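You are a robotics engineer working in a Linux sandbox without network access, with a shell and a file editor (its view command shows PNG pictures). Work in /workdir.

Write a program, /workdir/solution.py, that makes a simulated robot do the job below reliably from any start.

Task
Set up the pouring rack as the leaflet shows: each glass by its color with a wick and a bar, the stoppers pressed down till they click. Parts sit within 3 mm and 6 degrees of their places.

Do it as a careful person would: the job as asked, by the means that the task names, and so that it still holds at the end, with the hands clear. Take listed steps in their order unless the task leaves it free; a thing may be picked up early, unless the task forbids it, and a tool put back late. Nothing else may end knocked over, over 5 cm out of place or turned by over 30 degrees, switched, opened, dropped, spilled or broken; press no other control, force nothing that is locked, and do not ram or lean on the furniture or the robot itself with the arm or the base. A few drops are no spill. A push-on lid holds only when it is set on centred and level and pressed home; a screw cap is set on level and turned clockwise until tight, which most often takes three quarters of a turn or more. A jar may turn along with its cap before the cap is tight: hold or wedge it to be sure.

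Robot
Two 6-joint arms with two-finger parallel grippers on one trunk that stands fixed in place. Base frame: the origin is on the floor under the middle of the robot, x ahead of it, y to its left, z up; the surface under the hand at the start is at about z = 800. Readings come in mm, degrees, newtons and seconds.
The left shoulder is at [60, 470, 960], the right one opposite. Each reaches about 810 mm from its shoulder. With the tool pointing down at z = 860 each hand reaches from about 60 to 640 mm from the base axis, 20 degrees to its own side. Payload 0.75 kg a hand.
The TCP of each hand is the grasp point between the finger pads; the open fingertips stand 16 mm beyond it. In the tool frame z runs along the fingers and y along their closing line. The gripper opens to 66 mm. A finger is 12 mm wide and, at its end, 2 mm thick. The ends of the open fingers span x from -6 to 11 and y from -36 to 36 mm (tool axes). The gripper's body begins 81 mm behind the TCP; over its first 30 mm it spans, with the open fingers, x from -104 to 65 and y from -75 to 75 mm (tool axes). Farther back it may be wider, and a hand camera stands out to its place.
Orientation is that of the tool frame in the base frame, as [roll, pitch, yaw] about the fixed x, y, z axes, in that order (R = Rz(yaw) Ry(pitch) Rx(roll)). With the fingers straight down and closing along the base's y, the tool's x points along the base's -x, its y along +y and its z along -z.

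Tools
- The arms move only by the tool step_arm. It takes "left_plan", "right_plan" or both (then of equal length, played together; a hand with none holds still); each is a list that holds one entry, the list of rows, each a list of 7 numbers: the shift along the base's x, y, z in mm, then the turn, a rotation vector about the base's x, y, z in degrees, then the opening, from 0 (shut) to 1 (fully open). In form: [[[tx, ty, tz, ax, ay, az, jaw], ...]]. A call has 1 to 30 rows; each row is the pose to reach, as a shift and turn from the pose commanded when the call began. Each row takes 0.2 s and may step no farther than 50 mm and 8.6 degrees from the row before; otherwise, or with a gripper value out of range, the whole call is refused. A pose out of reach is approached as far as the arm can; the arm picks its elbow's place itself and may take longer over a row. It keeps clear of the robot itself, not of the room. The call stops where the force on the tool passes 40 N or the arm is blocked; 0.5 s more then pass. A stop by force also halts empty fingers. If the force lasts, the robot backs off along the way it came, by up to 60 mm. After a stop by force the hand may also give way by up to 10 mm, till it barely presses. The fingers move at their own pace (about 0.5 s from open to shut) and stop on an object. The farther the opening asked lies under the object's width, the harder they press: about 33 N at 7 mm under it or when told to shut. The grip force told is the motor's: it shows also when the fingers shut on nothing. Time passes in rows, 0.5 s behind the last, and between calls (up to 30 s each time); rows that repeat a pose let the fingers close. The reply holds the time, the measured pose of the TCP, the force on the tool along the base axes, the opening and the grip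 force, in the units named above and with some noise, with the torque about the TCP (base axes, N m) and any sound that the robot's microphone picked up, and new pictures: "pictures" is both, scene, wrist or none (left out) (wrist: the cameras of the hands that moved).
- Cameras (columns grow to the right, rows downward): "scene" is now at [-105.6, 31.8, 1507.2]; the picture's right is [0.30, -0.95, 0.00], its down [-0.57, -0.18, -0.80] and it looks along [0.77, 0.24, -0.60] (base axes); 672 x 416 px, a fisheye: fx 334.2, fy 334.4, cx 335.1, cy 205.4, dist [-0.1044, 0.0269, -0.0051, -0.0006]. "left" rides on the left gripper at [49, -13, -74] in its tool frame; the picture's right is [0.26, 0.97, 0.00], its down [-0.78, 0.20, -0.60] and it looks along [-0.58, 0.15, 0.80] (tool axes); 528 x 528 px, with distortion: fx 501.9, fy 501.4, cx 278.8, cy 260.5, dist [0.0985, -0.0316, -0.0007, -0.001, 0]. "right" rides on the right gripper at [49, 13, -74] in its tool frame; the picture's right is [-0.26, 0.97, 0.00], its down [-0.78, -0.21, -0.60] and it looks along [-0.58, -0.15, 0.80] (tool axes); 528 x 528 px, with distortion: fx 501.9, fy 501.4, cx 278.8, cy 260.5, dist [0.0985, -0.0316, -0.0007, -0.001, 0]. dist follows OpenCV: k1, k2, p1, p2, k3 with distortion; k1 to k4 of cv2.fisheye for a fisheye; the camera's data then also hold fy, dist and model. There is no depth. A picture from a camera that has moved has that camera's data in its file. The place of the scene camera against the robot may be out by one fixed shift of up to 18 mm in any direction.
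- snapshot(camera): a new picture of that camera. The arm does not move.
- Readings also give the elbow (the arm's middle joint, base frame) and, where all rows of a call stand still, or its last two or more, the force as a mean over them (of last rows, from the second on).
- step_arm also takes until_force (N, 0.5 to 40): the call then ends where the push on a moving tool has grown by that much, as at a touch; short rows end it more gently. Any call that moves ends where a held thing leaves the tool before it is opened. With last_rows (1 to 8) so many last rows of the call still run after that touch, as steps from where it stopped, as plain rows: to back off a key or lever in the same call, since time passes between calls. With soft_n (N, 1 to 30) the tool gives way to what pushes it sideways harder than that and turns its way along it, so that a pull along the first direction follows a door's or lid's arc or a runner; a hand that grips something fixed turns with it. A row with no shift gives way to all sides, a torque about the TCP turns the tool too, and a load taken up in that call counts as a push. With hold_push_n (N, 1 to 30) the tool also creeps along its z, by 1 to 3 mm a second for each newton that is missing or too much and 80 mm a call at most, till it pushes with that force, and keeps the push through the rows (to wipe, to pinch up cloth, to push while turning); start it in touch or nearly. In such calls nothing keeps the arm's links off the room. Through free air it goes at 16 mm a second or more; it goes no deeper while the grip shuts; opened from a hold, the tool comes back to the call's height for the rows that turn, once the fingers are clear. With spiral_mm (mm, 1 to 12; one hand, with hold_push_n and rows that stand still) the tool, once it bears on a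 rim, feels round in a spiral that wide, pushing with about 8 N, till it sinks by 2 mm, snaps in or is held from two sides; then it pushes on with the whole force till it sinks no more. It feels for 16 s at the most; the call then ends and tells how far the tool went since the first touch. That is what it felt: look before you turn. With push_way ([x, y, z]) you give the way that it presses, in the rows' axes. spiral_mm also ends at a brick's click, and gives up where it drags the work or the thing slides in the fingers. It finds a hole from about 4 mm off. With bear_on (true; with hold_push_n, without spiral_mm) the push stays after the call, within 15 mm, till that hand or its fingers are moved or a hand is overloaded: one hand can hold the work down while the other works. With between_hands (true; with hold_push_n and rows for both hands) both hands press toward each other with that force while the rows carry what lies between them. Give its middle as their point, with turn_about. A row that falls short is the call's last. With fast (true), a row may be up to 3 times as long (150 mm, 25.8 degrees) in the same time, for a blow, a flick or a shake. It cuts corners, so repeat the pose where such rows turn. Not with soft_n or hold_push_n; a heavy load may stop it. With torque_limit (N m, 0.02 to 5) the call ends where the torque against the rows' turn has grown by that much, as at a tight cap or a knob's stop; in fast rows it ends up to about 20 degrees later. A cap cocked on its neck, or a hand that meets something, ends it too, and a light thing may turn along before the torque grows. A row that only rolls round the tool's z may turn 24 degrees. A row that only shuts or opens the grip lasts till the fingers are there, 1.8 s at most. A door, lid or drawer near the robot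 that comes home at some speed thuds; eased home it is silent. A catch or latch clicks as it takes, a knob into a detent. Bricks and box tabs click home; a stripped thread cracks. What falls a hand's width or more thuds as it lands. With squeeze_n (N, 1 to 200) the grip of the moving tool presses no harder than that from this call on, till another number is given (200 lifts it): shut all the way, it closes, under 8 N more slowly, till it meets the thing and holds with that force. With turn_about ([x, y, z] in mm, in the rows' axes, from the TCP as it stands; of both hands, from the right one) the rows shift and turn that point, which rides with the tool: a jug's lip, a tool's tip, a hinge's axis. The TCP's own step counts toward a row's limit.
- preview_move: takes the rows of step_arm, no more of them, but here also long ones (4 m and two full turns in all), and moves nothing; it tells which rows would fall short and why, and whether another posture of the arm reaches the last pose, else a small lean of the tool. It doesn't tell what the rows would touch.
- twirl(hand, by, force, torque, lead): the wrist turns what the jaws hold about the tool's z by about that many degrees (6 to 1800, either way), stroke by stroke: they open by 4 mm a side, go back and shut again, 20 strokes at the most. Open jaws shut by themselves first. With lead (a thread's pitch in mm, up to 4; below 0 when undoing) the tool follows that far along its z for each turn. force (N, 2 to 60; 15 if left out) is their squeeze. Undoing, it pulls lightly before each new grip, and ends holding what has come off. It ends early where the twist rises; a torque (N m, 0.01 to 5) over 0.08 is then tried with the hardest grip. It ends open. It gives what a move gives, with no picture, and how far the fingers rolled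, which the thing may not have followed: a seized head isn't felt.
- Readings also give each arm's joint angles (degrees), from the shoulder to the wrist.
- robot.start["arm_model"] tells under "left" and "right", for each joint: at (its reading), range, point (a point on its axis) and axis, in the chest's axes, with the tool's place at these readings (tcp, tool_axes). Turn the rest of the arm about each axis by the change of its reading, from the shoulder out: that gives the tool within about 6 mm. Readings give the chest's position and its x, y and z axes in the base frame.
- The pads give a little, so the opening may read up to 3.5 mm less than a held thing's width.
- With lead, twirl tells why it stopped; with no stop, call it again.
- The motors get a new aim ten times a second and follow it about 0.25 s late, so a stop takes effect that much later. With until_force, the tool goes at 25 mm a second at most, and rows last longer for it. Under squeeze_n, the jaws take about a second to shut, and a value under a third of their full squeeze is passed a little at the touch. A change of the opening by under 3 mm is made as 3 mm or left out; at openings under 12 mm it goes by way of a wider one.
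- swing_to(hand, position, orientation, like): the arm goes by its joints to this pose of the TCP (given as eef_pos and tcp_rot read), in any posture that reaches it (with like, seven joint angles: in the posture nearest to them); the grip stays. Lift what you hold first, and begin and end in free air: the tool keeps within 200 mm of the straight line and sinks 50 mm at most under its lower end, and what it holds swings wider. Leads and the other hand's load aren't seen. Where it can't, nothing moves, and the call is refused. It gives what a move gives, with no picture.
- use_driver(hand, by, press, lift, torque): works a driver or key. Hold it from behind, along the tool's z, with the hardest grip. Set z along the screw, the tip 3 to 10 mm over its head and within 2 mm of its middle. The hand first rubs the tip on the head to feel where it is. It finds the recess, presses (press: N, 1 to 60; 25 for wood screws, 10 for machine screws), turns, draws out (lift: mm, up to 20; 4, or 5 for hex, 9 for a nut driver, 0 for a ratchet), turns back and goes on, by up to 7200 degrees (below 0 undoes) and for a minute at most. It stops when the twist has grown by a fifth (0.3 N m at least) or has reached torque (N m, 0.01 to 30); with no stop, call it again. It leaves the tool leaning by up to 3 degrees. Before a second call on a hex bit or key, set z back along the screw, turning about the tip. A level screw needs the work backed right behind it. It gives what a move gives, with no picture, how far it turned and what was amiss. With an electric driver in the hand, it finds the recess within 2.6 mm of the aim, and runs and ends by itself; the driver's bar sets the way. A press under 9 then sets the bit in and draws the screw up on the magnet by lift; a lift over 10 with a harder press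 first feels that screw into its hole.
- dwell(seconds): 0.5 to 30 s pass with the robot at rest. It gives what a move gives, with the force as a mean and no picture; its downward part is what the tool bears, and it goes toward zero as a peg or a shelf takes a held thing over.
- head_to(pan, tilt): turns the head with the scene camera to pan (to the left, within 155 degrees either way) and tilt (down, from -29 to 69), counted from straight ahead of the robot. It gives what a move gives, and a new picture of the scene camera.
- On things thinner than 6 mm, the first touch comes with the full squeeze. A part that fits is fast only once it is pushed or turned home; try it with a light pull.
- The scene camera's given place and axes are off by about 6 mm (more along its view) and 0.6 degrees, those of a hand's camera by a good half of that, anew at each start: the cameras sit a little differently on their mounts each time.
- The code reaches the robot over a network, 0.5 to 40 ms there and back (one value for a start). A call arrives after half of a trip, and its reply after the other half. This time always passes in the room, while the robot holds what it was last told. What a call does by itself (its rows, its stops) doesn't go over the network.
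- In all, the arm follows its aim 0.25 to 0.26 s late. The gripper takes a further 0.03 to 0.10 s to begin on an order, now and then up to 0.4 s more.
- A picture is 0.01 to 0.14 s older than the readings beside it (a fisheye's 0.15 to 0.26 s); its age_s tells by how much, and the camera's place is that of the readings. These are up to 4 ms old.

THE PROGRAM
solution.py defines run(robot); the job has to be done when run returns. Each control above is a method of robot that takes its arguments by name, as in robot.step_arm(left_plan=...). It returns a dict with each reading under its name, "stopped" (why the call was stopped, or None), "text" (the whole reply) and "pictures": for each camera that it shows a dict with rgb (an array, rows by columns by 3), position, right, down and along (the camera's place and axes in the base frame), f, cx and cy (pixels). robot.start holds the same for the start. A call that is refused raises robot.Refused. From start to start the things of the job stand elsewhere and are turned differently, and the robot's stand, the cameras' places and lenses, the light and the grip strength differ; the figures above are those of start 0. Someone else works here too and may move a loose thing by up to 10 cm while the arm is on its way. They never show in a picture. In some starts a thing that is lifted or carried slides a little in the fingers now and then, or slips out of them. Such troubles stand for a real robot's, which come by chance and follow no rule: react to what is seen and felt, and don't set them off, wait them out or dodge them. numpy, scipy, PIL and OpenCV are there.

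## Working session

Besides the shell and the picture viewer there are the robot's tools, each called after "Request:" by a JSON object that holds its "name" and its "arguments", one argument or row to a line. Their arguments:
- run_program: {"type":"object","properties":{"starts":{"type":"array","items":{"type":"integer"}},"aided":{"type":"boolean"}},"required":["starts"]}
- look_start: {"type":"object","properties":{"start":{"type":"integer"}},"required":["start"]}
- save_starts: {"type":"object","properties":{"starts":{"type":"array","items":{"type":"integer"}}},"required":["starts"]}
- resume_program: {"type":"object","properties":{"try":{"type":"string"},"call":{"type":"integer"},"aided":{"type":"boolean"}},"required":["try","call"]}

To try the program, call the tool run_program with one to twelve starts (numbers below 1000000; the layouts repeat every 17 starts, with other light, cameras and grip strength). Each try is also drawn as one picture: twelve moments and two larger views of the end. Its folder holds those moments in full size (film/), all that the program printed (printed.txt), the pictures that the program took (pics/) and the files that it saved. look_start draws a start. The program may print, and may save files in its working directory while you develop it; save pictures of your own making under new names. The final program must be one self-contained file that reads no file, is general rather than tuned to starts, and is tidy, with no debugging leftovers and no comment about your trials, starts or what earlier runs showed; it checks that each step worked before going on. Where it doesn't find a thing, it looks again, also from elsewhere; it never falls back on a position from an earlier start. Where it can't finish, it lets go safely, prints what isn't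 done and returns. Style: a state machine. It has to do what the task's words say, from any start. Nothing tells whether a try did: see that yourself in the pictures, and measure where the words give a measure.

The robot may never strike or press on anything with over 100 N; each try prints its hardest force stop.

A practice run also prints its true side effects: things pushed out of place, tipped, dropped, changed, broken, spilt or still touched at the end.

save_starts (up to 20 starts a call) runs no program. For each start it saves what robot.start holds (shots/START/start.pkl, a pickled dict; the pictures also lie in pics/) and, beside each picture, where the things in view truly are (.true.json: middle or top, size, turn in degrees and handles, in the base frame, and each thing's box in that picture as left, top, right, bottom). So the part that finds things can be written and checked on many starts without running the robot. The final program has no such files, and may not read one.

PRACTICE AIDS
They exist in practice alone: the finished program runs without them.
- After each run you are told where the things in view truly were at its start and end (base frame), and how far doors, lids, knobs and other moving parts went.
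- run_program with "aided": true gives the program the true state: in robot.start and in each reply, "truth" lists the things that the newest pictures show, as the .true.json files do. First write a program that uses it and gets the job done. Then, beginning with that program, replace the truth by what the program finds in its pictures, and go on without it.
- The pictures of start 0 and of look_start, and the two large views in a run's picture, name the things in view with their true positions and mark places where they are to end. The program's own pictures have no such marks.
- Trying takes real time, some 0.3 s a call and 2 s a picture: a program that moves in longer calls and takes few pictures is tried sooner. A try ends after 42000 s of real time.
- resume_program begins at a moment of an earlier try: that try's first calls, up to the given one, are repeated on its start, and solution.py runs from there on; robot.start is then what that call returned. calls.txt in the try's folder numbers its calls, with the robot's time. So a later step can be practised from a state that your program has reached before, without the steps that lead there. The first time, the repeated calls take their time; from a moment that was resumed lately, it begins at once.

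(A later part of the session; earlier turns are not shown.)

```bash
cd /workdir; cat src/00_head.py src/10_geometry.py src/20_shapes.py src/25_parts.py
```

```text
"""Sets up the votive pouring rack as its leaflet shows.

A state machine (class Job, at the end) calibrates both arms on pictures of the rack, finds the
parts, and then takes the leaflet's steps in their order: glasses, wicks, bars, stoppers, marker.
Every part is located by fitting its outline to hand-camera pictures: where it lies, in the
fingers, and again where it was put. Lengths are in mm, angles in degrees, poses are 4 x 4.
"""
import itertools
from collections import Counter
from functools import lru_cache

import cv2
import numpy as np
from numpy.linalg import inv, norm
from scipy.optimize import linear_sum_assignment
from scipy.spatial import ConvexHull
from scipy.spatial.transform import Rotation


# ---------------------------------------------------------------------------------- geometry

X, Y, Z = np.eye(3)


def rot(vector):
    """Rotation matrices of rotation vectors."""
    vector = np.asarray(vector, float)
    matrices = Rotation.from_rotvec(vector.reshape(-1, 3), degrees=True).as_matrix()
    return matrices.reshape(vector.shape[:-1] + (3, 3))


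def about(axis, angle):
    return rot(np.multiply.outer(angle, axis))


def rotvec(R):
    return Rotation.from_matrix(R.reshape(-1, 3, 3)).as_rotvec(degrees=True).reshape(R.shape[:-1])


def pose(p=(0, 0, 0), R=np.eye(3)):
    p = np.asarray(p, float)
    T = np.zeros(np.broadcast_shapes(p.shape[:-1], R.shape[:-2]) + (4, 4))
    T[..., :3, :3], T[..., :3, 3], T[..., 3, 3] = R, p, 1
    return T


def upright(p, yaw=0.0):
    return pose(p, about(Z, yaw))


def twist(x):
    """The pose of a shift x[:3] and a turn x[3:]."""
    return pose(x[..., :3], rot(x[..., 3:]))


def untwist(T):
    return np.concatenate([T[..., :3, 3], rotvec(T[..., :3, :3])], -1)


def shifted(T, by):
    return pose(by) @ T


def apply(T, points):
    """Points (n, 3) in the frames T (..., 4, 4)."""
    return points @ np.swapaxes(T[..., :3, :3], -1, -2) + T[..., None, :3, 3]


def unit(v):
    return v / np.maximum(norm(v, axis=-1, keepdims=True), 1e-9)


def wrap(angle, period=360.0):
    return (angle + period / 2) % period - period / 2


def heading(v):
    return np.degrees(np.arctan2(v[..., 1], v[..., 0]))


def tilt(T):
    return np.degrees(np.arccos(np.clip(T[..., 2, 2], -1, 1)))


def pointing(azimuth, lean):
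    """Tool axes with the camera toward `azimuth` and the fingers leaning that way from straight down."""
    return about(Z, azimuth) @ about(Y, -np.asarray(lean, float)) @ np.diag([1.0, -1.0, -1.0])


def line(start, end, step=12.0, swing=5.0):
    """Poses from start (left out) to end."""
    shift, turn = end[:3, 3] - start[:3, 3], rotvec(end[:3, :3] @ start[:3, :3].T)
    count = int(max(norm(shift) / step, norm(turn) / swing)) + 1
    part = np.arange(1, count + 1)[:, None] / count
    return pose(start[:3, 3] + part * shift, rot(part * turn) @ start[:3, :3])


def doubt(spread, frame=np.eye(4)):
    """The covariance of a pose that may be off by `spread` along and about the axes of a frame fixed to it."""
    R, p = frame[:3, :3], frame[:3, 3]
    carried = np.block([[R, np.radians(np.cross(p, R.T).T)], [0 * R, R]])
    return carried @ np.diag(np.square(spread)) @ carried.T + 1e-5 * np.eye(6)


# ------------------------------------------------------------------------------------ shapes

class Hull:
    """The convex solid round some corners."""

    def __init__(self, corners):
        self.corners = np.array(corners, float)
        self.planes = np.unique(ConvexHull(self.corners).equations.round(6), axis=0)

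    def distance(self, points):
        heights = self.planes[:, :3] @ points.reshape(-1, 3).T + self.planes[:, 3:]
        return heights.max(0).reshape(points.shape[:-1])

    def edges(self, spacing):
        touching = abs(self.corners @ self.planes[:, :3].T + self.planes[:, 3]) < 1e-2
        return np.vstack([segment(self.corners[i], self.corners[j], spacing)
                          for i, j in itertools.combinations(range(len(touching)), 2)
                          if (touching[i] & touching[j]).sum() > 1])

    def flanks(self, spacing, eye=None):
        return np.zeros((0, 6))


class Taper:
    """An upright cylinder or cone, from radius r0 at height z0 to r1 at z1."""

    def __init__(self, z0, r0, z1, r1, at=(0, 0)):
        self.ends = [(np.r_[at, z0], r0), (np.r_[at, z1], r1)]
        self.middle, self.half = np.r_[at, (z0 + z1) / 2], (z1 - z0) / 2
        self.radius, self.slope = (r0 + r1) / 2, (r1 - r0) / (z1 - z0)

    def distance(self, points):
        x, y, z = np.moveaxis(points - self.middle, -1, 0)
        side = (np.hypot(x, y) - self.radius - self.slope * z) / np.hypot(1, self.slope)
        return np.maximum(side, abs(z) - self.half)

    def edges(self, spacing):
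        return np.vstack([ring(centre, radius, spacing) for centre, radius in self.ends])

    def flanks(self, spacing, eye=None):
        """Lines up its side: all round, or the two that bound it as seen from `eye`."""
        if eye is None:
            angles = np.linspace(0, 360, max(3, int(6.3 * self.radius / spacing)), endpoint=False)
        else:
            eye = eye - self.middle
            cosine = (self.radius + self.slope * eye[2]) / max(norm(eye[:2]), 1e-6)
            if abs(cosine) > 0.95:
                return np.zeros((0, 6))
            angles = heading(eye) + np.degrees(np.arccos(cosine)) * np.array([-1, 1])
        return np.vstack([segment(*(centre + radius * out for centre, radius in self.ends), spacing)
                          for out in about(Z, angles)[..., 0]])


def block(xs, ys, zs):
    return Hull(list(itertools.product(xs, ys, zs)))


def segment(a, b, spacing):
    """Rows of a point and the direction of the edge that it lies on."""
    count = max(2, int(norm(b - a) / spacing))
    return np.c_[a + (np.arange(count)[:, None] + 0.5) / count * (b - a), np.tile(unit(b - a), (count, 1))]


def ring(centre, radius, spacing):
    axes = about(Z, np.linspace(0, 360, max(10, int(6.3 * radius / spacing)), endpoint=False))
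    return np.c_[centre + radius * axes[..., 0], axes[..., 1]]


class Shape:
    """Solids less holes, with painted marks; its origin is the middle of its underside."""

    def __init__(self, solids, holes=(), marks=(), spacing=2.0):
        self.solids, self.holes, self.spacing = solids, holes, spacing
        edges = np.vstack([piece.edges(spacing) for piece in (*solids, *holes)])
        across = unit(np.cross(edges[:, 3:], [0.36, 0.48, 0.8]))
        turns = rot(np.multiply.outer(np.arange(0, 360, 10), edges[:, 3:]))
        filled = (self.distance(edges[:, :3] + 0.3 * (turns @ across[..., None])[..., 0]) < 0).mean(0)
        self.creases = np.vstack([edges[(filled > 0.1) & (filled < 0.44)], *marks])
        self.skin = np.vstack([lines(max(spacing, 6))[:, :3] for solid in solids
                               for lines in (solid.edges, solid.flanks)])
        self.centre = (self.skin.min(0) + self.skin.max(0)) / 2
        self.size = norm(self.skin - self.centre, axis=1).max()

    def distance(self, points):
        """At least so far the points are from it; below zero inside."""
        d = np.min([solid.distance(points) for solid in self.solids], 0)
        for hole in self.holes:
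            d = np.maximum(d, -hole.distance(points))
        return d

    def hides(self, points, eye, margin):
        """Whether the line from each point to the eye comes nearer to it than `margin`."""
        ways, length = unit(eye - points), norm(eye - points, axis=1)
        along = ((self.centre - points) * ways).sum(1)
        open_ = np.flatnonzero(norm(points + along[:, None] * ways - self.centre, axis=1) < self.size + margin)
        gone, hidden = np.maximum(along - self.size - margin, 0.3), np.zeros(len(points), bool)
        end = np.minimum(along + self.size + margin, length - 25)
        while len(open_ := open_[gone[open_] < end[open_]]):
            d = self.distance(points[open_] + gone[open_, None] * ways[open_]) - margin
            hidden[open_] = d < 0
            gone[open_] += np.maximum(d, np.minimum(0.3 + 0.2 * gone[open_], 2.0))
            open_ = open_[d >= 0]
        return hidden

    def outline(self, eye):
        """The edges that are seen from `eye`."""
        flanks = np.vstack([solid.flanks(self.spacing, eye) for solid in self.solids])
        edges = np.vstack([self.creases, flanks[abs(self.distance(flanks[:, :3])) < 0.1]])
        endways = abs((unit(eye - edges[:, :3]) * edges[:, 3:]).sum(1)) > 0.985
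        return edges[~endways & ~self.hides(edges[:, :3], eye, -0.12)]

    def gap(self, poses, other, enough):
        """How near it comes to another shape from each of these poses in that one's frame, up to `enough`."""
        back = inv(poses)
        near = np.maximum(other.distance(apply(poses, self.centre[None])[:, 0]) - self.size,
                          self.distance(apply(back, other.centre[None])[:, 0]) - other.size) < enough
        gaps = np.full(len(poses), float(enough))
        if near.any():
            gaps[near] = np.minimum(other.distance(apply(poses[near], self.skin)).min(1),
                                    self.distance(apply(back[near], other.skin)).min(1))
        return np.minimum(gaps, enough)


# ------------------------------------------------------------------------- the set and the hand

TABLE, MAT_THICKNESS, RACK_TOP, RACK_FLOOR = 800.0, 8.0, 28.0, 16.0
GLASS_FLOOR, RIM, WICK_LENGTH, BAR_FEET, BAR_HEIGHT = 7.0, 65.0, 99.0, 5.5, 12.0
MARKER_HEAD = 86 * Z
SEATS = {"teal": (48, -48), "pink": (48, 48), "purple": (-48, -48), "yellow": (-48, 48)}
DOTS = {"teal": (17, -79), "pink": (17, 79), "purple": (-79, -79), "yellow": (-79, 79)}

RACK = Shape([block((-95, 95), (-95, 95), (0, RACK_TOP))],
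             [Taper(RACK_FLOOR, 24.8, RACK_TOP, 24.8, at) for at in SEATS.values()]
             + [Taper(RACK_FLOOR, 5.4, RACK_TOP, 5.4)],
             [ring(np.r_[at, RACK_TOP], 8, 2.5) for at in DOTS.values()], spacing=4)
MAT = Shape([block((-102.5, 102.5), (-160, 160), (0, MAT_THICKNESS))], spacing=7)
HOLDER = Shape([block((-15, 15), (-15, 15), (0, 12))], [Taper(1, 6, 12, 6)])
HOLDER_ON_MAT = pose([56, -125, MAT_THICKNESS])
LEAFLET = Shape([Hull([(x + back, y, z) for x, z in ((0, 5), (148.5, 262)) for y in (-210, 210) for back in (0, 1)])],
                spacing=12)

# Room that the hands keep out of: the table, the robot's base plate, all that stands beside and behind
# the leaflet, a berth round the marker, which tips at a touch, and, while parts are unaccounted for, the
# layer that they may stand in.
TABLETOP = Shape([block((0, 1200), (-1200, 1200), (-40, 0)), block((-300, 195), (-1200, 1200), (-40, 42))], spacing=600)
BACKGROUND = Shape([block((25, 300), (210, 1000), (0, 95)),
                    Hull([(x, y, z) for x, z in ((0, 0), (180, 310), (400, 310), (400, 0)) for y in (-230, 1000)])],
                   spacing=25)
BERTH = Shape([Taper(0, 10, 77, 10), block((-23, 23), (-12, 12), (70, 104))], spacing=6)
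UNSEEN = Shape([block((0, 1200), (-1200, 1200), (0, 125))], spacing=600)

FULL_OPENING = 66.0
FINGERTIPS = np.array([2.5, 0, 16.5])
HAND = Shape([block((-22, 22), (-75, 75), (-112, -78)), block((-32, 32), (-42, 42), (-235, -100)),
              block((40, 68), (-26, 26), (-95, -70)),
              Hull([(x, y, z) for x, z in ((-25, -95), (-72, -92), (-104, -105), (-108, -150), (-25, -165))
                    for y in (-24, 24)])], spacing=20)


@lru_cache(maxsize=None)
def fingers(opening):
    """The fingers in the tool frame, at an opening in whole mm."""
    blade = [(x, y, 16.5) for x in (-2.5, 7.6) for y in (0, 2)] + \
            [(x, y, -47) for x in (-15, 24.5) for y in (0, 23)] + [(x, 0, -66) for x in (-18, 13)]
    root = [(x, y, z) for x, z in ((-15, -45), (19, -37), (26, -41), (29, -47), (26, -56), (21, -81), (-21, -81))
            for y in (7, 30)]
    shape = Shape([Hull(np.add(corners, [0, opening / 2, 0]) * [1, side, 1])
                   for corners in (blade, root) for side in (-1, 1)], spacing=20)
    shape.skin = np.vstack([shape.skin, *(solid.corners for solid in shape.solids)])
    return shape


class Grip:
    """A way to hold a part: the fingers lean from its axis and pass `depth` beyond a point of it.

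    `fault` is what speaks against it when the part is to be set into the rack.
    """

    def __init__(self, point, depth, lean, width, opening, fault=np.inf, azimuth=0, roll=0):
        self.pose = pose(point, pointing(azimuth, lean) @ about(Z, roll)) @ pose(depth * Z - FINGERTIPS)
        self.width, self.opening, self.fault = width, opening, fault

    def fits(self, reading):
        """Whether the fingers, whose pads give a little, are as far apart as the part is wide."""
        return max(self.width - 5, 0.6) < reading < self.width + 2.5


class Kind:
    """A kind of part.

    It has turns that leave it alike, ways to rest (upright first), grips, and points that show its
    colour, which `tint` tells from others. It comes into the rack from `start` above its place,
    where it may be off by `leeway`, and engages at `entry`. `mouth` is its hole for a wick.
    """

    def __init__(self, name, count, shape, alike, falls, grips, start, entry, leeway,
                 mouth=None, swatch=(), tint=None):
        self.name, self.count, self.shape, self.grips = name, count, shape, grips
        self.start, self.entry, self.leeway, self.mouth = start, entry, leeway, mouth
        self.round, self.turns = alike < 180, upright(np.zeros(3), np.arange(0, 360, alike))
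        self.swatch, self.tint, self.rests = np.reshape(swatch, (-1, 3)), tint, [np.eye(4)]
        for T in (pose(R=rot(fall)) for fall in falls):
            self.rests.append(shifted(T, -np.r_[T[:2, :3] @ shape.centre, apply(T, shape.skin)[:, 2].min()]))

    def yaws(self, rest, step=7.5):
        """The turns that make a difference to it as it rests so."""
        return np.arange(0, 360 if 45 < tilt(rest) < 135 else 1 if self.round else 180, step)


def sine(angle):
    return np.sin(np.radians(angle))


LEANS = (-48, -30, -15, 0, 12, 24, 35, 42, 52)
FLIPS = (-135, -90, 90, 135)

GLASS = Kind(
    "glass", 4, Shape([Taper(1.7, 24, RIM, 25)], [Taper(GLASS_FLOOR, 21, RIM, 21.9)], spacing=2.5), 15, [(0, 89, 0)],
    [Grip((0, 0, 48), 8.5, lean, 49.5, FULL_OPENING, (lean / 30) ** 2 + 3 * (lean < -40))
     for lean in LEANS + FLIPS],
    start=14, entry=14, leeway=1.3, swatch=ring(50 * Z, 23, 12)[:, :3])
WICK = Kind(
    "wick", 4, Shape([Taper(0, 10, 0.6, 10), Taper(0.6, 1.9, 5.7, 1.9), Taper(5.7, 1.3, 94, 1.3),
                      Taper(94, 1.3, WICK_LENGTH, 0.5)], spacing=1.5), 15, [(0, 95.4, 0)],
    [Grip((0, 0, 88), 8.5, lean, 2.6, 30, (lean / 12) ** 2) for lean in LEANS]
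    + [Grip((0, 0, 25), 3, lean, 2.6, 26) for lean in (-90, -52, 45, 90)],
    start=45, entry=4, leeway=1.5, swatch=np.outer(np.arange(12, 90, 3), Z))
BAR = Kind(
    "bar", 4, Shape([block((-34, 34), (-5.5, 5.5), (BAR_FEET, BAR_HEIGHT)), block((-34, -27), (-5.5, 5.5), (0, 6)),
                     block((27, 34), (-5.5, 5.5), (0, 6)), Taper(BAR_FEET, 8, BAR_HEIGHT, 8)],
                    [Taper(BAR_FEET, 2, BAR_HEIGHT, 2)], spacing=1.3), 180, [(0, 90, 0), (180, 0, 0), (90, 0, 0)],
    [Grip((-29.5, 0, 4.75 + abs(2.25 - 5 * sine(lean))), 0, lean, 11, 26, ((lean - 28) / 20) ** 2)
     for lean in LEANS if lean >= 0]
    + [Grip((-19, 0, 3 + 5 * abs(sine(lean))), 0, lean, 11, 19, azimuth=azimuth)
       for lean in (-30, 0, 35) for azimuth in (0, 180)]
    + [Grip((-28, 0, 6), 0, lean, 11, 22) for lean in (125, 140)]
    + [Grip((-29.5, 0, 6), 0, 90, 12, 22, azimuth=side * 45, roll=roll) for side in (-1, 1) for roll in (-90, 90)],
    start=41, entry=6.5, leeway=2, mouth=BAR_FEET * Z, swatch=[(x, 0, 9) for x in (-24, -17, -10, 10, 17, 24)],
    tint=lambda red, green, blue: (red > 80) & (red > 0.93 * green))
STOPPER = Kind(
    "stopper", 4, Shape([Taper(0, 8, 10.5, 8), Taper(10.5, 8, 15, 5)], [Taper(0, 1.5, 15, 1.5), Taper(0, 3.6, 3, 1.5)],
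                        [ring(15 * Z, 1.5, 0.2)], spacing=0.8),
    15, [(0, 90, 0), (180, 0, 0)],
    [Grip((3 * sine(lean), 0, 2.6 + 5 * abs(sine(lean))), 0, lean, 16, 30, ((lean - 24) / 25) ** 2) for lean in LEANS]
    + [Grip((3 * sine(lean), 0, height), 0, lean, 16, 24) for lean in FLIPS for height in (4, 7.6, 10)]
    + [Grip((0, 0, 7.5), 3, 90, 15, 24, roll=roll) for roll in (-90, 90)],
    start=34.5, entry=3, leeway=1.6, mouth=0 * Z,
    swatch=np.vstack([ring(z * Z, r, 2)[:, :3] for z, r in ((1.5, 6.8), (9, 6.8), (14, 4.4))]),
    tint=lambda red, green, blue: red > 1.6 * green)
MARKER = Kind(
    "marker", 1, Shape([Taper(0, 5, 77, 5), block((-16.8, 16.8), (-5.9, 5.9), (75.7, 98.8))], spacing=1.8),
    180, [(89.3, 0, 0)],
    [Grip(MARKER_HEAD, 12, lean, 11.8, 34, fault)
     for lean, fault in ((-30, 5), (-15, 1), (-8, 0), (0, 0), (8, 1.5), (20, 7), (35, 9), (52, 12))]
    + [Grip(MARKER_HEAD, 12, lean, 33.6, 56, fault, 90)
       for lean, fault in ((-30, 5), (-15, 1), (-8, 0), (0, 0), (12, 0), (19, 0.5), (24, 2), (35, 8))]
    + [Grip((0, 0, 84), depth, lean, 33.6, 48, 8 - depth, 90) for lean in (-52, 42, 52, 90) for depth in (1, -2)],
    start=14, entry=14, leeway=1.1,
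    swatch=[(x, 0, 90) for x in (-9, 0, 9)], tint=lambda red, green, blue: (red < 1.5 * blue) & (blue < 133))
KINDS = (GLASS, BAR, STOPPER, MARKER, WICK)
```

```bash
cd /workdir; cat src/70_job.py
```

```text
# ------------------------------------------------------------------------------------- the job

class Job:
    """The state machine. Each state is a method that returns the next one; Trouble leads to `recover`."""

    PATIENCE, TIME_LIMIT = 30, 4000
    GOOD_SHIFT, GOOD_HEIGHT, GOOD_TURN = 2.3, 3.0, 4.5

    def __init__(self, robot):
        self.robot = robot
        self.arms = [Arm(robot, side) for side in ("left", "right")]
        self.bench, self.steps = Bench(), leaflet_steps()
        self.planner = Planner(self.bench, self.arms)
        self.arm = self.move = self.failed = self.doubted = None
        self.troubles, self.dead_ends, self.amiss = 0, 0, []

    def run(self):
        state = self.overview
        while state:
            try:
                state = state()
            except (Trouble, self.robot.Refused, ValueError, IndexError) as trouble:
                print(f"{state.__name__}: {trouble}")
                self.failed, self.troubles = state, self.troubles + 1
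                state = self.recover if self.troubles < self.PATIENCE + 5 and state != self.finish else None
        undone = [str(place) for step in self.steps for place in step if not place.part or place in self.amiss]
        print("Not done: " + ", ".join(undone) if undone else "The rack is set up.")

    # ---- moving and looking

    def travel(self, T):
        if not (way := self.planner.way(self.arm, T)):
            raise Trouble(f"the {self.arm.side} arm has no free way")
        self.arm.follow(way)

    def use(self, arm):
        """Parks the arm that was at work, unless it goes on."""
        if self.arm and self.arm is not arm:
            self.travel(self.arm.parking)
        self.arm = arm

    def open_wide(self):
        """Opens the fingers all the way, after rising to where there is room for that."""
        arm, heights = self.arm, np.arange(0, 151, 25)
        if arm.opening < FULL_OPENING:
            bodies = [(fingers(round(FULL_OPENING)), np.eye(4), 10)]
            room = np.isfinite(crowding(arm.raised(arm.tool, heights), bodies, self.bench.obstacles()))
            if room.argmax():
                arm.rise(heights[room.argmax()])
            arm.grip(FULL_OPENING)

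    def looks_from(self, tools):
        """The views from those of some tool poses that there is a way to."""
        for T in tools:
            if way := self.planner.way(self.arm, T):
                self.arm.follow(way)
                yield self.arm.look()

    def look_at(self, points, around, *but):
        """Two close views of some points, from above the tool pose `around`."""
        views = list(self.looks_from(self.planner.vantages(self.arm, around, points, self.bench.solids(*but))))
        if len(views) < 2:
            raise Trouble(f"the {self.arm.side} arm has no place to look from")
        return views

    def look_over(self, arm, spots, distance=300):
        """Views of all that stands on some spots."""
        self.use(arm)
        self.open_wide()
        return list(self.looks_from(self.planner.tour(arm, spots[self.bench.in_front(spots)], distance)))

    def look_at_rack(self, count):
        return self.looks_from(map(self.arm.cal.tool, self.planner.rack_views(self.arm, count)))

    def refit(self, part, views, shift, lean):
        """Looks for a part of the rack near where it was last seen."""
        fit = Fit(part.shape, part.pose, unsure(part.kind, part.pose, shift, lean, 4), views, self.bench.solids(part))
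        if fit.matched > 0.45:
            part.pose = fit.pose
        return fit.matched > 0.45

    def steer(self, point, target, leeway):
        """Brings a point of the held part down on a target, and checks by a look that it is there."""
        arm, move = self.arm, self.move
        self.travel(pose(target + 30 * Z, move.to[:3, :3]) @ pose(-point) @ inv(arm.hold))
        for _ in range(5):
            hold = arm.hold
            arm.close_in(arm.held(point), target, (move.to @ inv(hold))[:3, :3], 18)
            arm.look()
            if norm(untwist(inv(hold) @ arm.hold)) > 7:
                raise Trouble(f"the {arm.part} has slid in the fingers")
            if norm(arm.off(arm.held(point), target)[:2]) < leeway:
                return
        raise Trouble(f"the {arm.part} does not come over its place")

    def left(self):
        """How far the held part still has to sink."""
        return -self.arm.off(self.arm.held(0 * Z), self.move.to[:3, 3])[2]

    # ---- states

    def overview(self):
        """Finds the rack, the mats and the leaflet with the head's camera."""
        for arm in (*self.arms, None):
            self.use(arm)
        for pan, tilt_ in ((0, 48), (-12, 54), (12, 42)):
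            picture = self.robot.head_to(pan=pan, tilt=tilt_)["pictures"]["scene"]
            view = View(picture, camera_pose(picture))
            rack = find_rack(view, (400, -40), 240, range(0, 360, 4))
            view.pose[2, 3] += TABLE - rack.pose[2, 3]
            mats = [find_mat(view, rack.pose[:2, 3] + [0, side * 300]) for side in (1, -1)]
            leaflet = Fit(LEAFLET, shifted(mats[1].pose, [130, 25, 0]), doubt([15, 25, 0.1, 0.1, 1, 4]), [view])
            if min(fit.matched for fit in (rack, *mats, leaflet)) > 0.5:
                self.bench.rack, self.bench.leaflet, *self.bench.mats = (
                    upright([*fit.pose[:2, 3], TABLE], heading(fit.pose[:3, 0])) for fit in (rack, leaflet, *mats))
                return self.calibrate
        raise Trouble("the rack and the mats are not found")

    def calibrate(self):
        """Each arm learns from pictures of the rack where its tool truly is. They show the dots' colours, too."""
        rack = self.bench.rack
        for arm in reversed(self.arms):
            self.use(arm)
            views = []
            for view in self.look_at_rack(12):
                doubtful = 1 + 4 * (len(arm.cal.sightings) < 3)
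                fit = find_rack(view, rack[:2, 3], 15 * doubtful, heading(rack[:3, 0]) + np.arange(-6, 7, 3),
                                TABLE + np.arange(-doubtful, doubtful + 1) * 7, (4, 4, 6, 2, 2, 2))
                if fit.matched > 0.55:
                    arm.cal.add(arm.q, rack, inv(view.pose) @ fit.pose, fit.covariance)
                    view.pose = rack @ inv(fit.pose) @ view.pose
                    views.append(view)
            if len(views) < 7:
                raise Trouble(f"the {arm.side} hand's camera does not show the rack")
        self.bench.dots = {seat: colour(views, apply(rack, ring(np.r_[at, RACK_TOP], 4, 2)[:, :3]), ())
                           for seat, at in DOTS.items()}
        return self.survey

    def survey(self):
        """Looks over both mats for the parts."""
        mats, views = self.bench.mats, []
        for i, arm in enumerate(self.arms):
            tour = self.look_over(arm, apply(mats[i], np.mgrid[-160:161:40, -220:221:40, 4:5].reshape(3, -1).T))
            mats[i] = Fit(MAT, mats[i], doubt([4, 4, 1, 0.2, 0.2, 1]), tour).pose
            views += tour
        take_stock(self.bench, views)
        return self.choose

    def search(self):
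        """Looks for missing parts where they were last seen and all over, then again from nearer; or gives them up."""
        bench = self.bench
        areas = [(mat[:3, 3], 280) for mat in bench.mats] + [(bench.rack[:3, 3], 220)]
        kinds = [part.centre for part in bench.lost or bench.parts if part.kind in bench.missing()]
        areas.sort(key=lambda area: norm(area[0] - (kinds[-1] if kinds else bench.mats[1][:3, 3])))
        areas = [(part.centre, 120) for part in bench.lost] + areas
        for distance, (centre, radius) in itertools.product((280, 200), areas):
            grid = np.mgrid[-1:1:11j, -1:1:11j, 0:1].reshape(3, -1).T
            spots = np.r_[centre[:2], TABLE + 4] + radius * grid[norm(grid, axis=1) < 1.1]
            arm = min(self.arms, key=lambda arm: norm(centre - arm.kin.shoulder))
            take_stock(bench, self.look_over(arm, spots, distance), fallen=distance < 280)
            if not bench.missing() or self.arm.clock > self.TIME_LIMIT:
                break
        bench.written_off += bench.missing()
        return self.choose

    def audit(self):
        """Finds the rack anew, and counts as lost what is no longer seen in the seat that is in doubt."""
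        bench, place, self.doubted = self.bench, self.doubted, None
        self.open_wide()
        views, yaws = list(self.look_at_rack(5)), heading(bench.rack[:3, 0]) + np.arange(-40, 41, 4)
        fits = [Fit(RACK, find_rack(view, bench.rack[:2, 3], 120, yaws).pose, doubt([2, 2, 1, 0.1, 0.1, 1]), views)
                for view in views]
        if fits and (fit := max(fits, key=lambda fit: fit.matched)).matched > 0.45:
            moved = upright([*fit.pose[:2, 3], TABLE], heading(fit.pose[:3, 0])) @ inv(bench.rack)
            bench.rack = moved @ bench.rack
            for part in bench.parts:
                part.pose = moved @ part.pose if part.place else part.pose
        above = []
        while place := place.below:
            above.append(place)
            if place.part and not self.refit(place.part, views, 3, 4):
                bench.lose(place.part)
                while above:
                    above.pop().vacate()
        return self.choose

    def choose(self):
        """Decides on the next move, in the leaflet's order. What lies amiss on the rack comes first."""
        bench, planner, self.move = self.bench, self.planner, None
        if self.troubles >= self.PATIENCE or self.arm.clock > self.TIME_LIMIT:
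            return self.finish
        if self.doubted:
            return self.audit
        if bench.missing():
            return self.search
        bench.lost.clear()
        places = next(filter(None, ([place for place in step if not place.part] for step in self.steps)), None)
        if not places:
            return self.finish
        parts = [part for part in bench.loose() if part.kind is places[0].kind]
        for part in sorted(filter(bench.on_rack, bench.loose()), key=lambda part: -part.centre[2]):
            self.move = self.move or (part in parts and planner.next_move([part], places)) or planner.aside(part)
        if parts and not self.move:
            self.move = planner.next_move(parts, places) or planner.clearing(parts, places)
        if self.move:
            return self.locate
        self.dead_ends += 1
        for part in parts:
            bench.lose(part)
        return self.search if parts and self.dead_ends < 3 else self.finish

    def locate(self):
        """Looks closely at the part, and sees whether anything has been moved."""
        move, part = self.move, self.move.part
        self.use(move.arm)
        self.open_wide()
        views = self.look_at(apply(part.pose, part.shape.skin), part.pose @ move.turn @ move.grip.pose, part)
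        return self.choose if take_stock(self.bench, views) else self.pick

    def pick(self):
        """Takes a last look at the part, grips it, lifts it and checks that it is in the fingers."""
        arm, part, grip, things = self.arm, self.move.part, self.move.grip, self.bench.solids(self.move.part)
        T = self.bench.rested(part) @ self.move.turn @ grip.pose
        arm.grip(grip.opening)
        self.travel(shifted(T, 40 * Z))
        if views := showing([arm.look()], part.shape, part.pose, things, 0.3):
            fit = Fit(part.shape, part.pose, unsure(part.kind, part.pose, 1.5, 1, 2), views, things)
            if fit.matched < 0.3 or norm((fit.pose - part.pose)[:2, 3]) > 4:
                self.bench.lose(part)
                return self.choose
        tips = apply(T, FINGERTIPS[None])[0]
        for leeway in (1.8, 2.2, 3.5):
            arm.close_in(FINGERTIPS, tips, T[:3, :3], 18)
            if arm.push > arm.TOUCH:
                raise Trouble(f"the fingers touch something on their way to the {part}")
            if norm(arm.off(FINGERTIPS, tips)) < leeway:
                break
        else:
            raise Trouble(f"the fingers do not get to the {part}")
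        arm.grip(0)
        if arm.width < 1:
            self.bench.empty_grips.append((part.kind, part.pose))
        if not grip.fits(arm.width):
            raise Trouble(f"the fingers shut to {arm.width} mm on the {part}")
        arm.part, part.held = part, True
        arm.hold = arm.taken = inv(grip.pose @ twist(untwist(inv(T) @ arm.tool) * [1, 0, 1, 0, 1, 0]))
        arm.sounds.clear()
        arm.rise(50 if self.bench.on_rack(part) else 35)
        arm.look()
        return self.carry

    def carry(self):
        """Takes the part to above its place, and measures that anew by the rack or by the seat's glass."""
        arm, move, bench = self.arm, self.move, self.bench
        kind, place = arm.part.kind, move.place
        if (T := self.planner.like_turn(move, move.to)) is None:
            return self.put_down
        move.to = T
        if not place:
            return self.insert
        around, self.doubted = shifted(T @ inv(arm.hold), kind.start * Z), place
        if place.below:
            glass = place.under(GLASS).part
            points = np.vstack([ring(RIM * Z, 25, 8)[:, :3], np.outer(np.arange(70, 106 if kind is not WICK else 0), Z)])
            views = self.look_at(apply(glass.pose, points), around, glass, place.under(WICK).part)
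            if not self.refit(glass, views, 1.5, 0.3):
                raise Trouble(f"the {glass} is not seen in the rack")
            move.to[:3, 3] = apply(glass.pose, (place.local[2, 3] - RACK_FLOOR) * Z[None])[0]
        else:
            points = ring((RACK_TOP - RACK_FLOOR) * Z, 25 if place.seat else 6, 2)[:, :3]
            views = self.look_at(apply(T, points), around, RACK)
            fit = Fit(RACK, bench.rack, doubt([2, 2, 1, 0.1, 0.1, 0.5]), views, bench.solids(RACK))
            if fit.matched < 0.45:
                raise Trouble("the rack is not seen")
            move.to[:3, 3] = (fit.pose @ place.local)[:3, 3]
        if kind.mouth is not None and not self.refit(place.under(WICK).part, views, 1, 1.5):
            raise Trouble(f"the {place.under(WICK)} is not seen")
        self.doubted = None
        return self.probe if kind is MARKER else self.insert if kind.mouth is None else self.thread

    def thread(self):
        """Sets the hole of a bar or a stopper on the wick's tip."""
        arm, move, kind = self.arm, self.move, self.arm.part.kind
        tip = apply(move.place.under(WICK).part.pose, WICK_LENGTH * Z[None])[0]
        self.steer(kind.mouth, tip + 2 * Z, kind.leeway)
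        arm.lower(arm.held(kind.mouth), tip - 9 * Z)
        if arm.off(arm.held(kind.mouth), tip)[2] < 5:
            raise Trouble(f"the {arm.part} does not go on the wick")
        return self.slide

    def slide(self):
        """Slides the part down the wick; a bar again, if it does not come to lie centred."""
        arm, to, kind = self.arm, self.move.to, self.arm.part.kind
        for _ in range(3):
            arm.close_in(arm.held(0 * Z), to[:3, 3] + kind.entry * Z, (to @ inv(arm.hold))[:3, :3], 15)
            arm.lower(arm.held(0 * Z), to[:3, 3] + 1.2 * Z)
            if kind is STOPPER or norm(arm.off(arm.held(0 * Z), to[:3, 3])[:2]) < 1.4:
                break
        return self.seat

    def insert(self):
        """Brings the part to just above where it engages, and lowers it from there."""
        kind, move = self.arm.part.kind, self.move
        entry, leeway = (kind.entry, kind.leeway) if move.place else (4, 4)
        self.steer(0 * Z, move.to[:3, 3] + entry * Z, leeway)
        self.arm.lower(self.arm.held(0 * Z), move.to[:3, 3])
        return self.seat

    def probe(self):
        """Tries the marker's foot on its hole till it goes in, and then keeps its head over the hole.

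        It swings in the fingers too easily to be slid over the rack. Later tries go a little to either side.
        """
        arm, floor = self.arm, self.move.to[:3, 3]
        for aside in (0, 0, 0, 1.2, -1.2, 0, 2.2, -2.2):
            aim = floor + aside * unit(np.cross(arm.tool[:3, 1], Z))
            self.steer(0 * Z, aim + MARKER.entry * Z, MARKER.leeway)
            arm.lower(arm.held(0 * Z), aim + 8 * Z, step=3.2)
            arm.lower(arm.held(MARKER_HEAD), floor + MARKER_HEAD, step=3.2)
            if self.left() < 6.5:
                return self.seat
        raise Trouble("the marker does not go into its hole")

    def seat(self):
        """Presses a stopper till it clicks. Other parts have to be down; a glass that catches feels for its seat."""
        arm, move, kind = self.arm, self.move, self.arm.part.kind
        if move.place and kind is STOPPER:
            arm.press(33, lambda: "snap" in arm.sounds)
            arm.let_up()
            if "snap" not in arm.sounds:
                raise Trouble("the stopper does not click")
            return self.release
        arm.press(3 if kind is WICK else 4, lambda: self.left() < 2)
        if self.left() > 2.5 and move.place and kind is GLASS:
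            arm.feel_in(3 + move.attempts)
        arm.let_up()
        if self.left() > 2.5:
            arm.look()
        if self.left() > (3.5 if move.place and kind in (GLASS, BAR) else 6.5):
            if not move.place:
                self.bench.uneven.append(move.to[:3, 3])
            raise Trouble(f"the {arm.part} stops {self.left():.0f} mm above its place")
        return self.release

    def release(self):
        """Lets the part go and draws the fingers back."""
        arm, move, part = self.arm, self.move, self.arm.part_with()
        if move.place:
            move.place.fill(part)
        arm.grip(move.grip.opening)
        arm.rise(45)
        return self.verify if move.place else self.choose

    def verify(self):
        """Checks that the part stays in its place, and that a bar is on its wick. Else it is to be set anew.

        A stopper that has clicked is fast on its wick and cannot be.
        """
        move, part, place = self.move, self.move.part, self.move.place
        self.open_wide()
        views = self.look_at(apply(move.to, part.shape.skin), move.to @ inv(self.arm.hold), part)
        part.pose = move.to
        seen = self.refit(part, views, 2, 3)
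        error = untwist(pose(-part.shape.centre) @ inv(move.to) @ part.pose @ pose(part.shape.centre))
        shift, height, turn = norm(error[:2]), abs(error[2]), norm(error[3:])
        wick = place.below.part if part.kind is BAR else None
        if part.kind is STOPPER:
            self.amiss += [place] if not seen or shift > 3 else []
            return self.choose
        if not seen:
            self.bench.lose(part)
            fault = "is not seen in its place"
        elif shift > self.GOOD_SHIFT or height > self.GOOD_HEIGHT or turn > self.GOOD_TURN:
            fault = f"is off by {np.hypot(shift, height):.1f} mm and {turn:.1f} degrees"
        elif wick and not (self.refit(wick, views, 1, 2) and norm((inv(wick.pose) @ part.pose)[:2, 3]) < 3):
            fault = "is not on its wick"
        else:
            return self.choose
        place.vacate()
        self.doubted = place if wick else None
        raise Trouble(f"the {place} {fault}")

    def put_down(self):
        """Finds a free spot for the part in the hand, so that it can be gripped anew."""
        arm, move = self.arm, self.move
        arm.part.pose = arm.tool @ arm.hold
        for T in self.planner.relays(arm.part):
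            if (T := self.planner.like_turn(move, T)) is not None:
                move.to, move.place = T, None
                return self.insert
        return self.let_go

    def let_go(self):
        """Lowers the part over the roomiest free spot till it touches, however it is held, and opens the fingers."""
        arm, part = self.arm, self.arm.part
        spots, room = self.bench.free_spots(part)
        spot = spots[np.argmax(np.minimum(room, 90) - abs(norm(spots - arm.kin.shoulder, axis=1) - 450) / 3)]
        R = about(Z, heading(spot - arm.kin.shoulder) - arm.q[0]) @ arm.tool[:3, :3]
        lowest = min(apply(arm.hold, part.shape.skin), key=lambda point: (R @ point)[2])
        self.travel(pose(spot + 40 * Z - R @ lowest, R))
        arm.close_in(lowest, spot + 12 * Z, R, 18)
        arm.lower(lowest, spot - 6 * Z)
        self.bench.lose(arm.part_with())
        arm.grip(FULL_OPENING)
        arm.rise(45)
        return self.choose

    def recover(self):
        """Backs off, sees whether the part is still in the hand, and decides how to go on."""
        arm, move = self.arm, self.move
        if arm and arm.part and arm.part.kind is STOPPER and "snap" in arm.sounds:
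            return self.release
        if arm and arm.part and not move.grip.fits(arm.width):
            self.bench.lose(arm.part_with())
        if arm:
            if move and not arm.part and arm.opening < move.grip.opening:
                arm.grip(move.grip.opening)
            arm.rise(45)
        if arm and arm.part:
            move.attempts += 2 if self.doubted and move.place else 1
            if move.attempts > 6 or self.troubles >= self.PATIENCE:
                return self.let_go
            if move.attempts < 4 and (move.place or self.failed != self.seat):
                arm.look()
                return self.carry
            self.planner.setbacks[move.place, arm, move.grip] += 3
            return self.put_down
        if self.failed == self.release and move.place:
            return self.verify
        if not self.bench.parts:
            return self.overview if self.troubles < 3 else self.finish
        if move:
            self.planner.setbacks[move.part, arm, move.grip] += 3
            if move.part in self.bench.loose() and self.bench.phantom(move.part.kind, move.part.pose):
                self.bench.lose(move.part)
        return self.choose

    def finish(self):
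        """Takes the hands clear."""
        self.use(None)


def run(robot):
    Job(robot).run()
```

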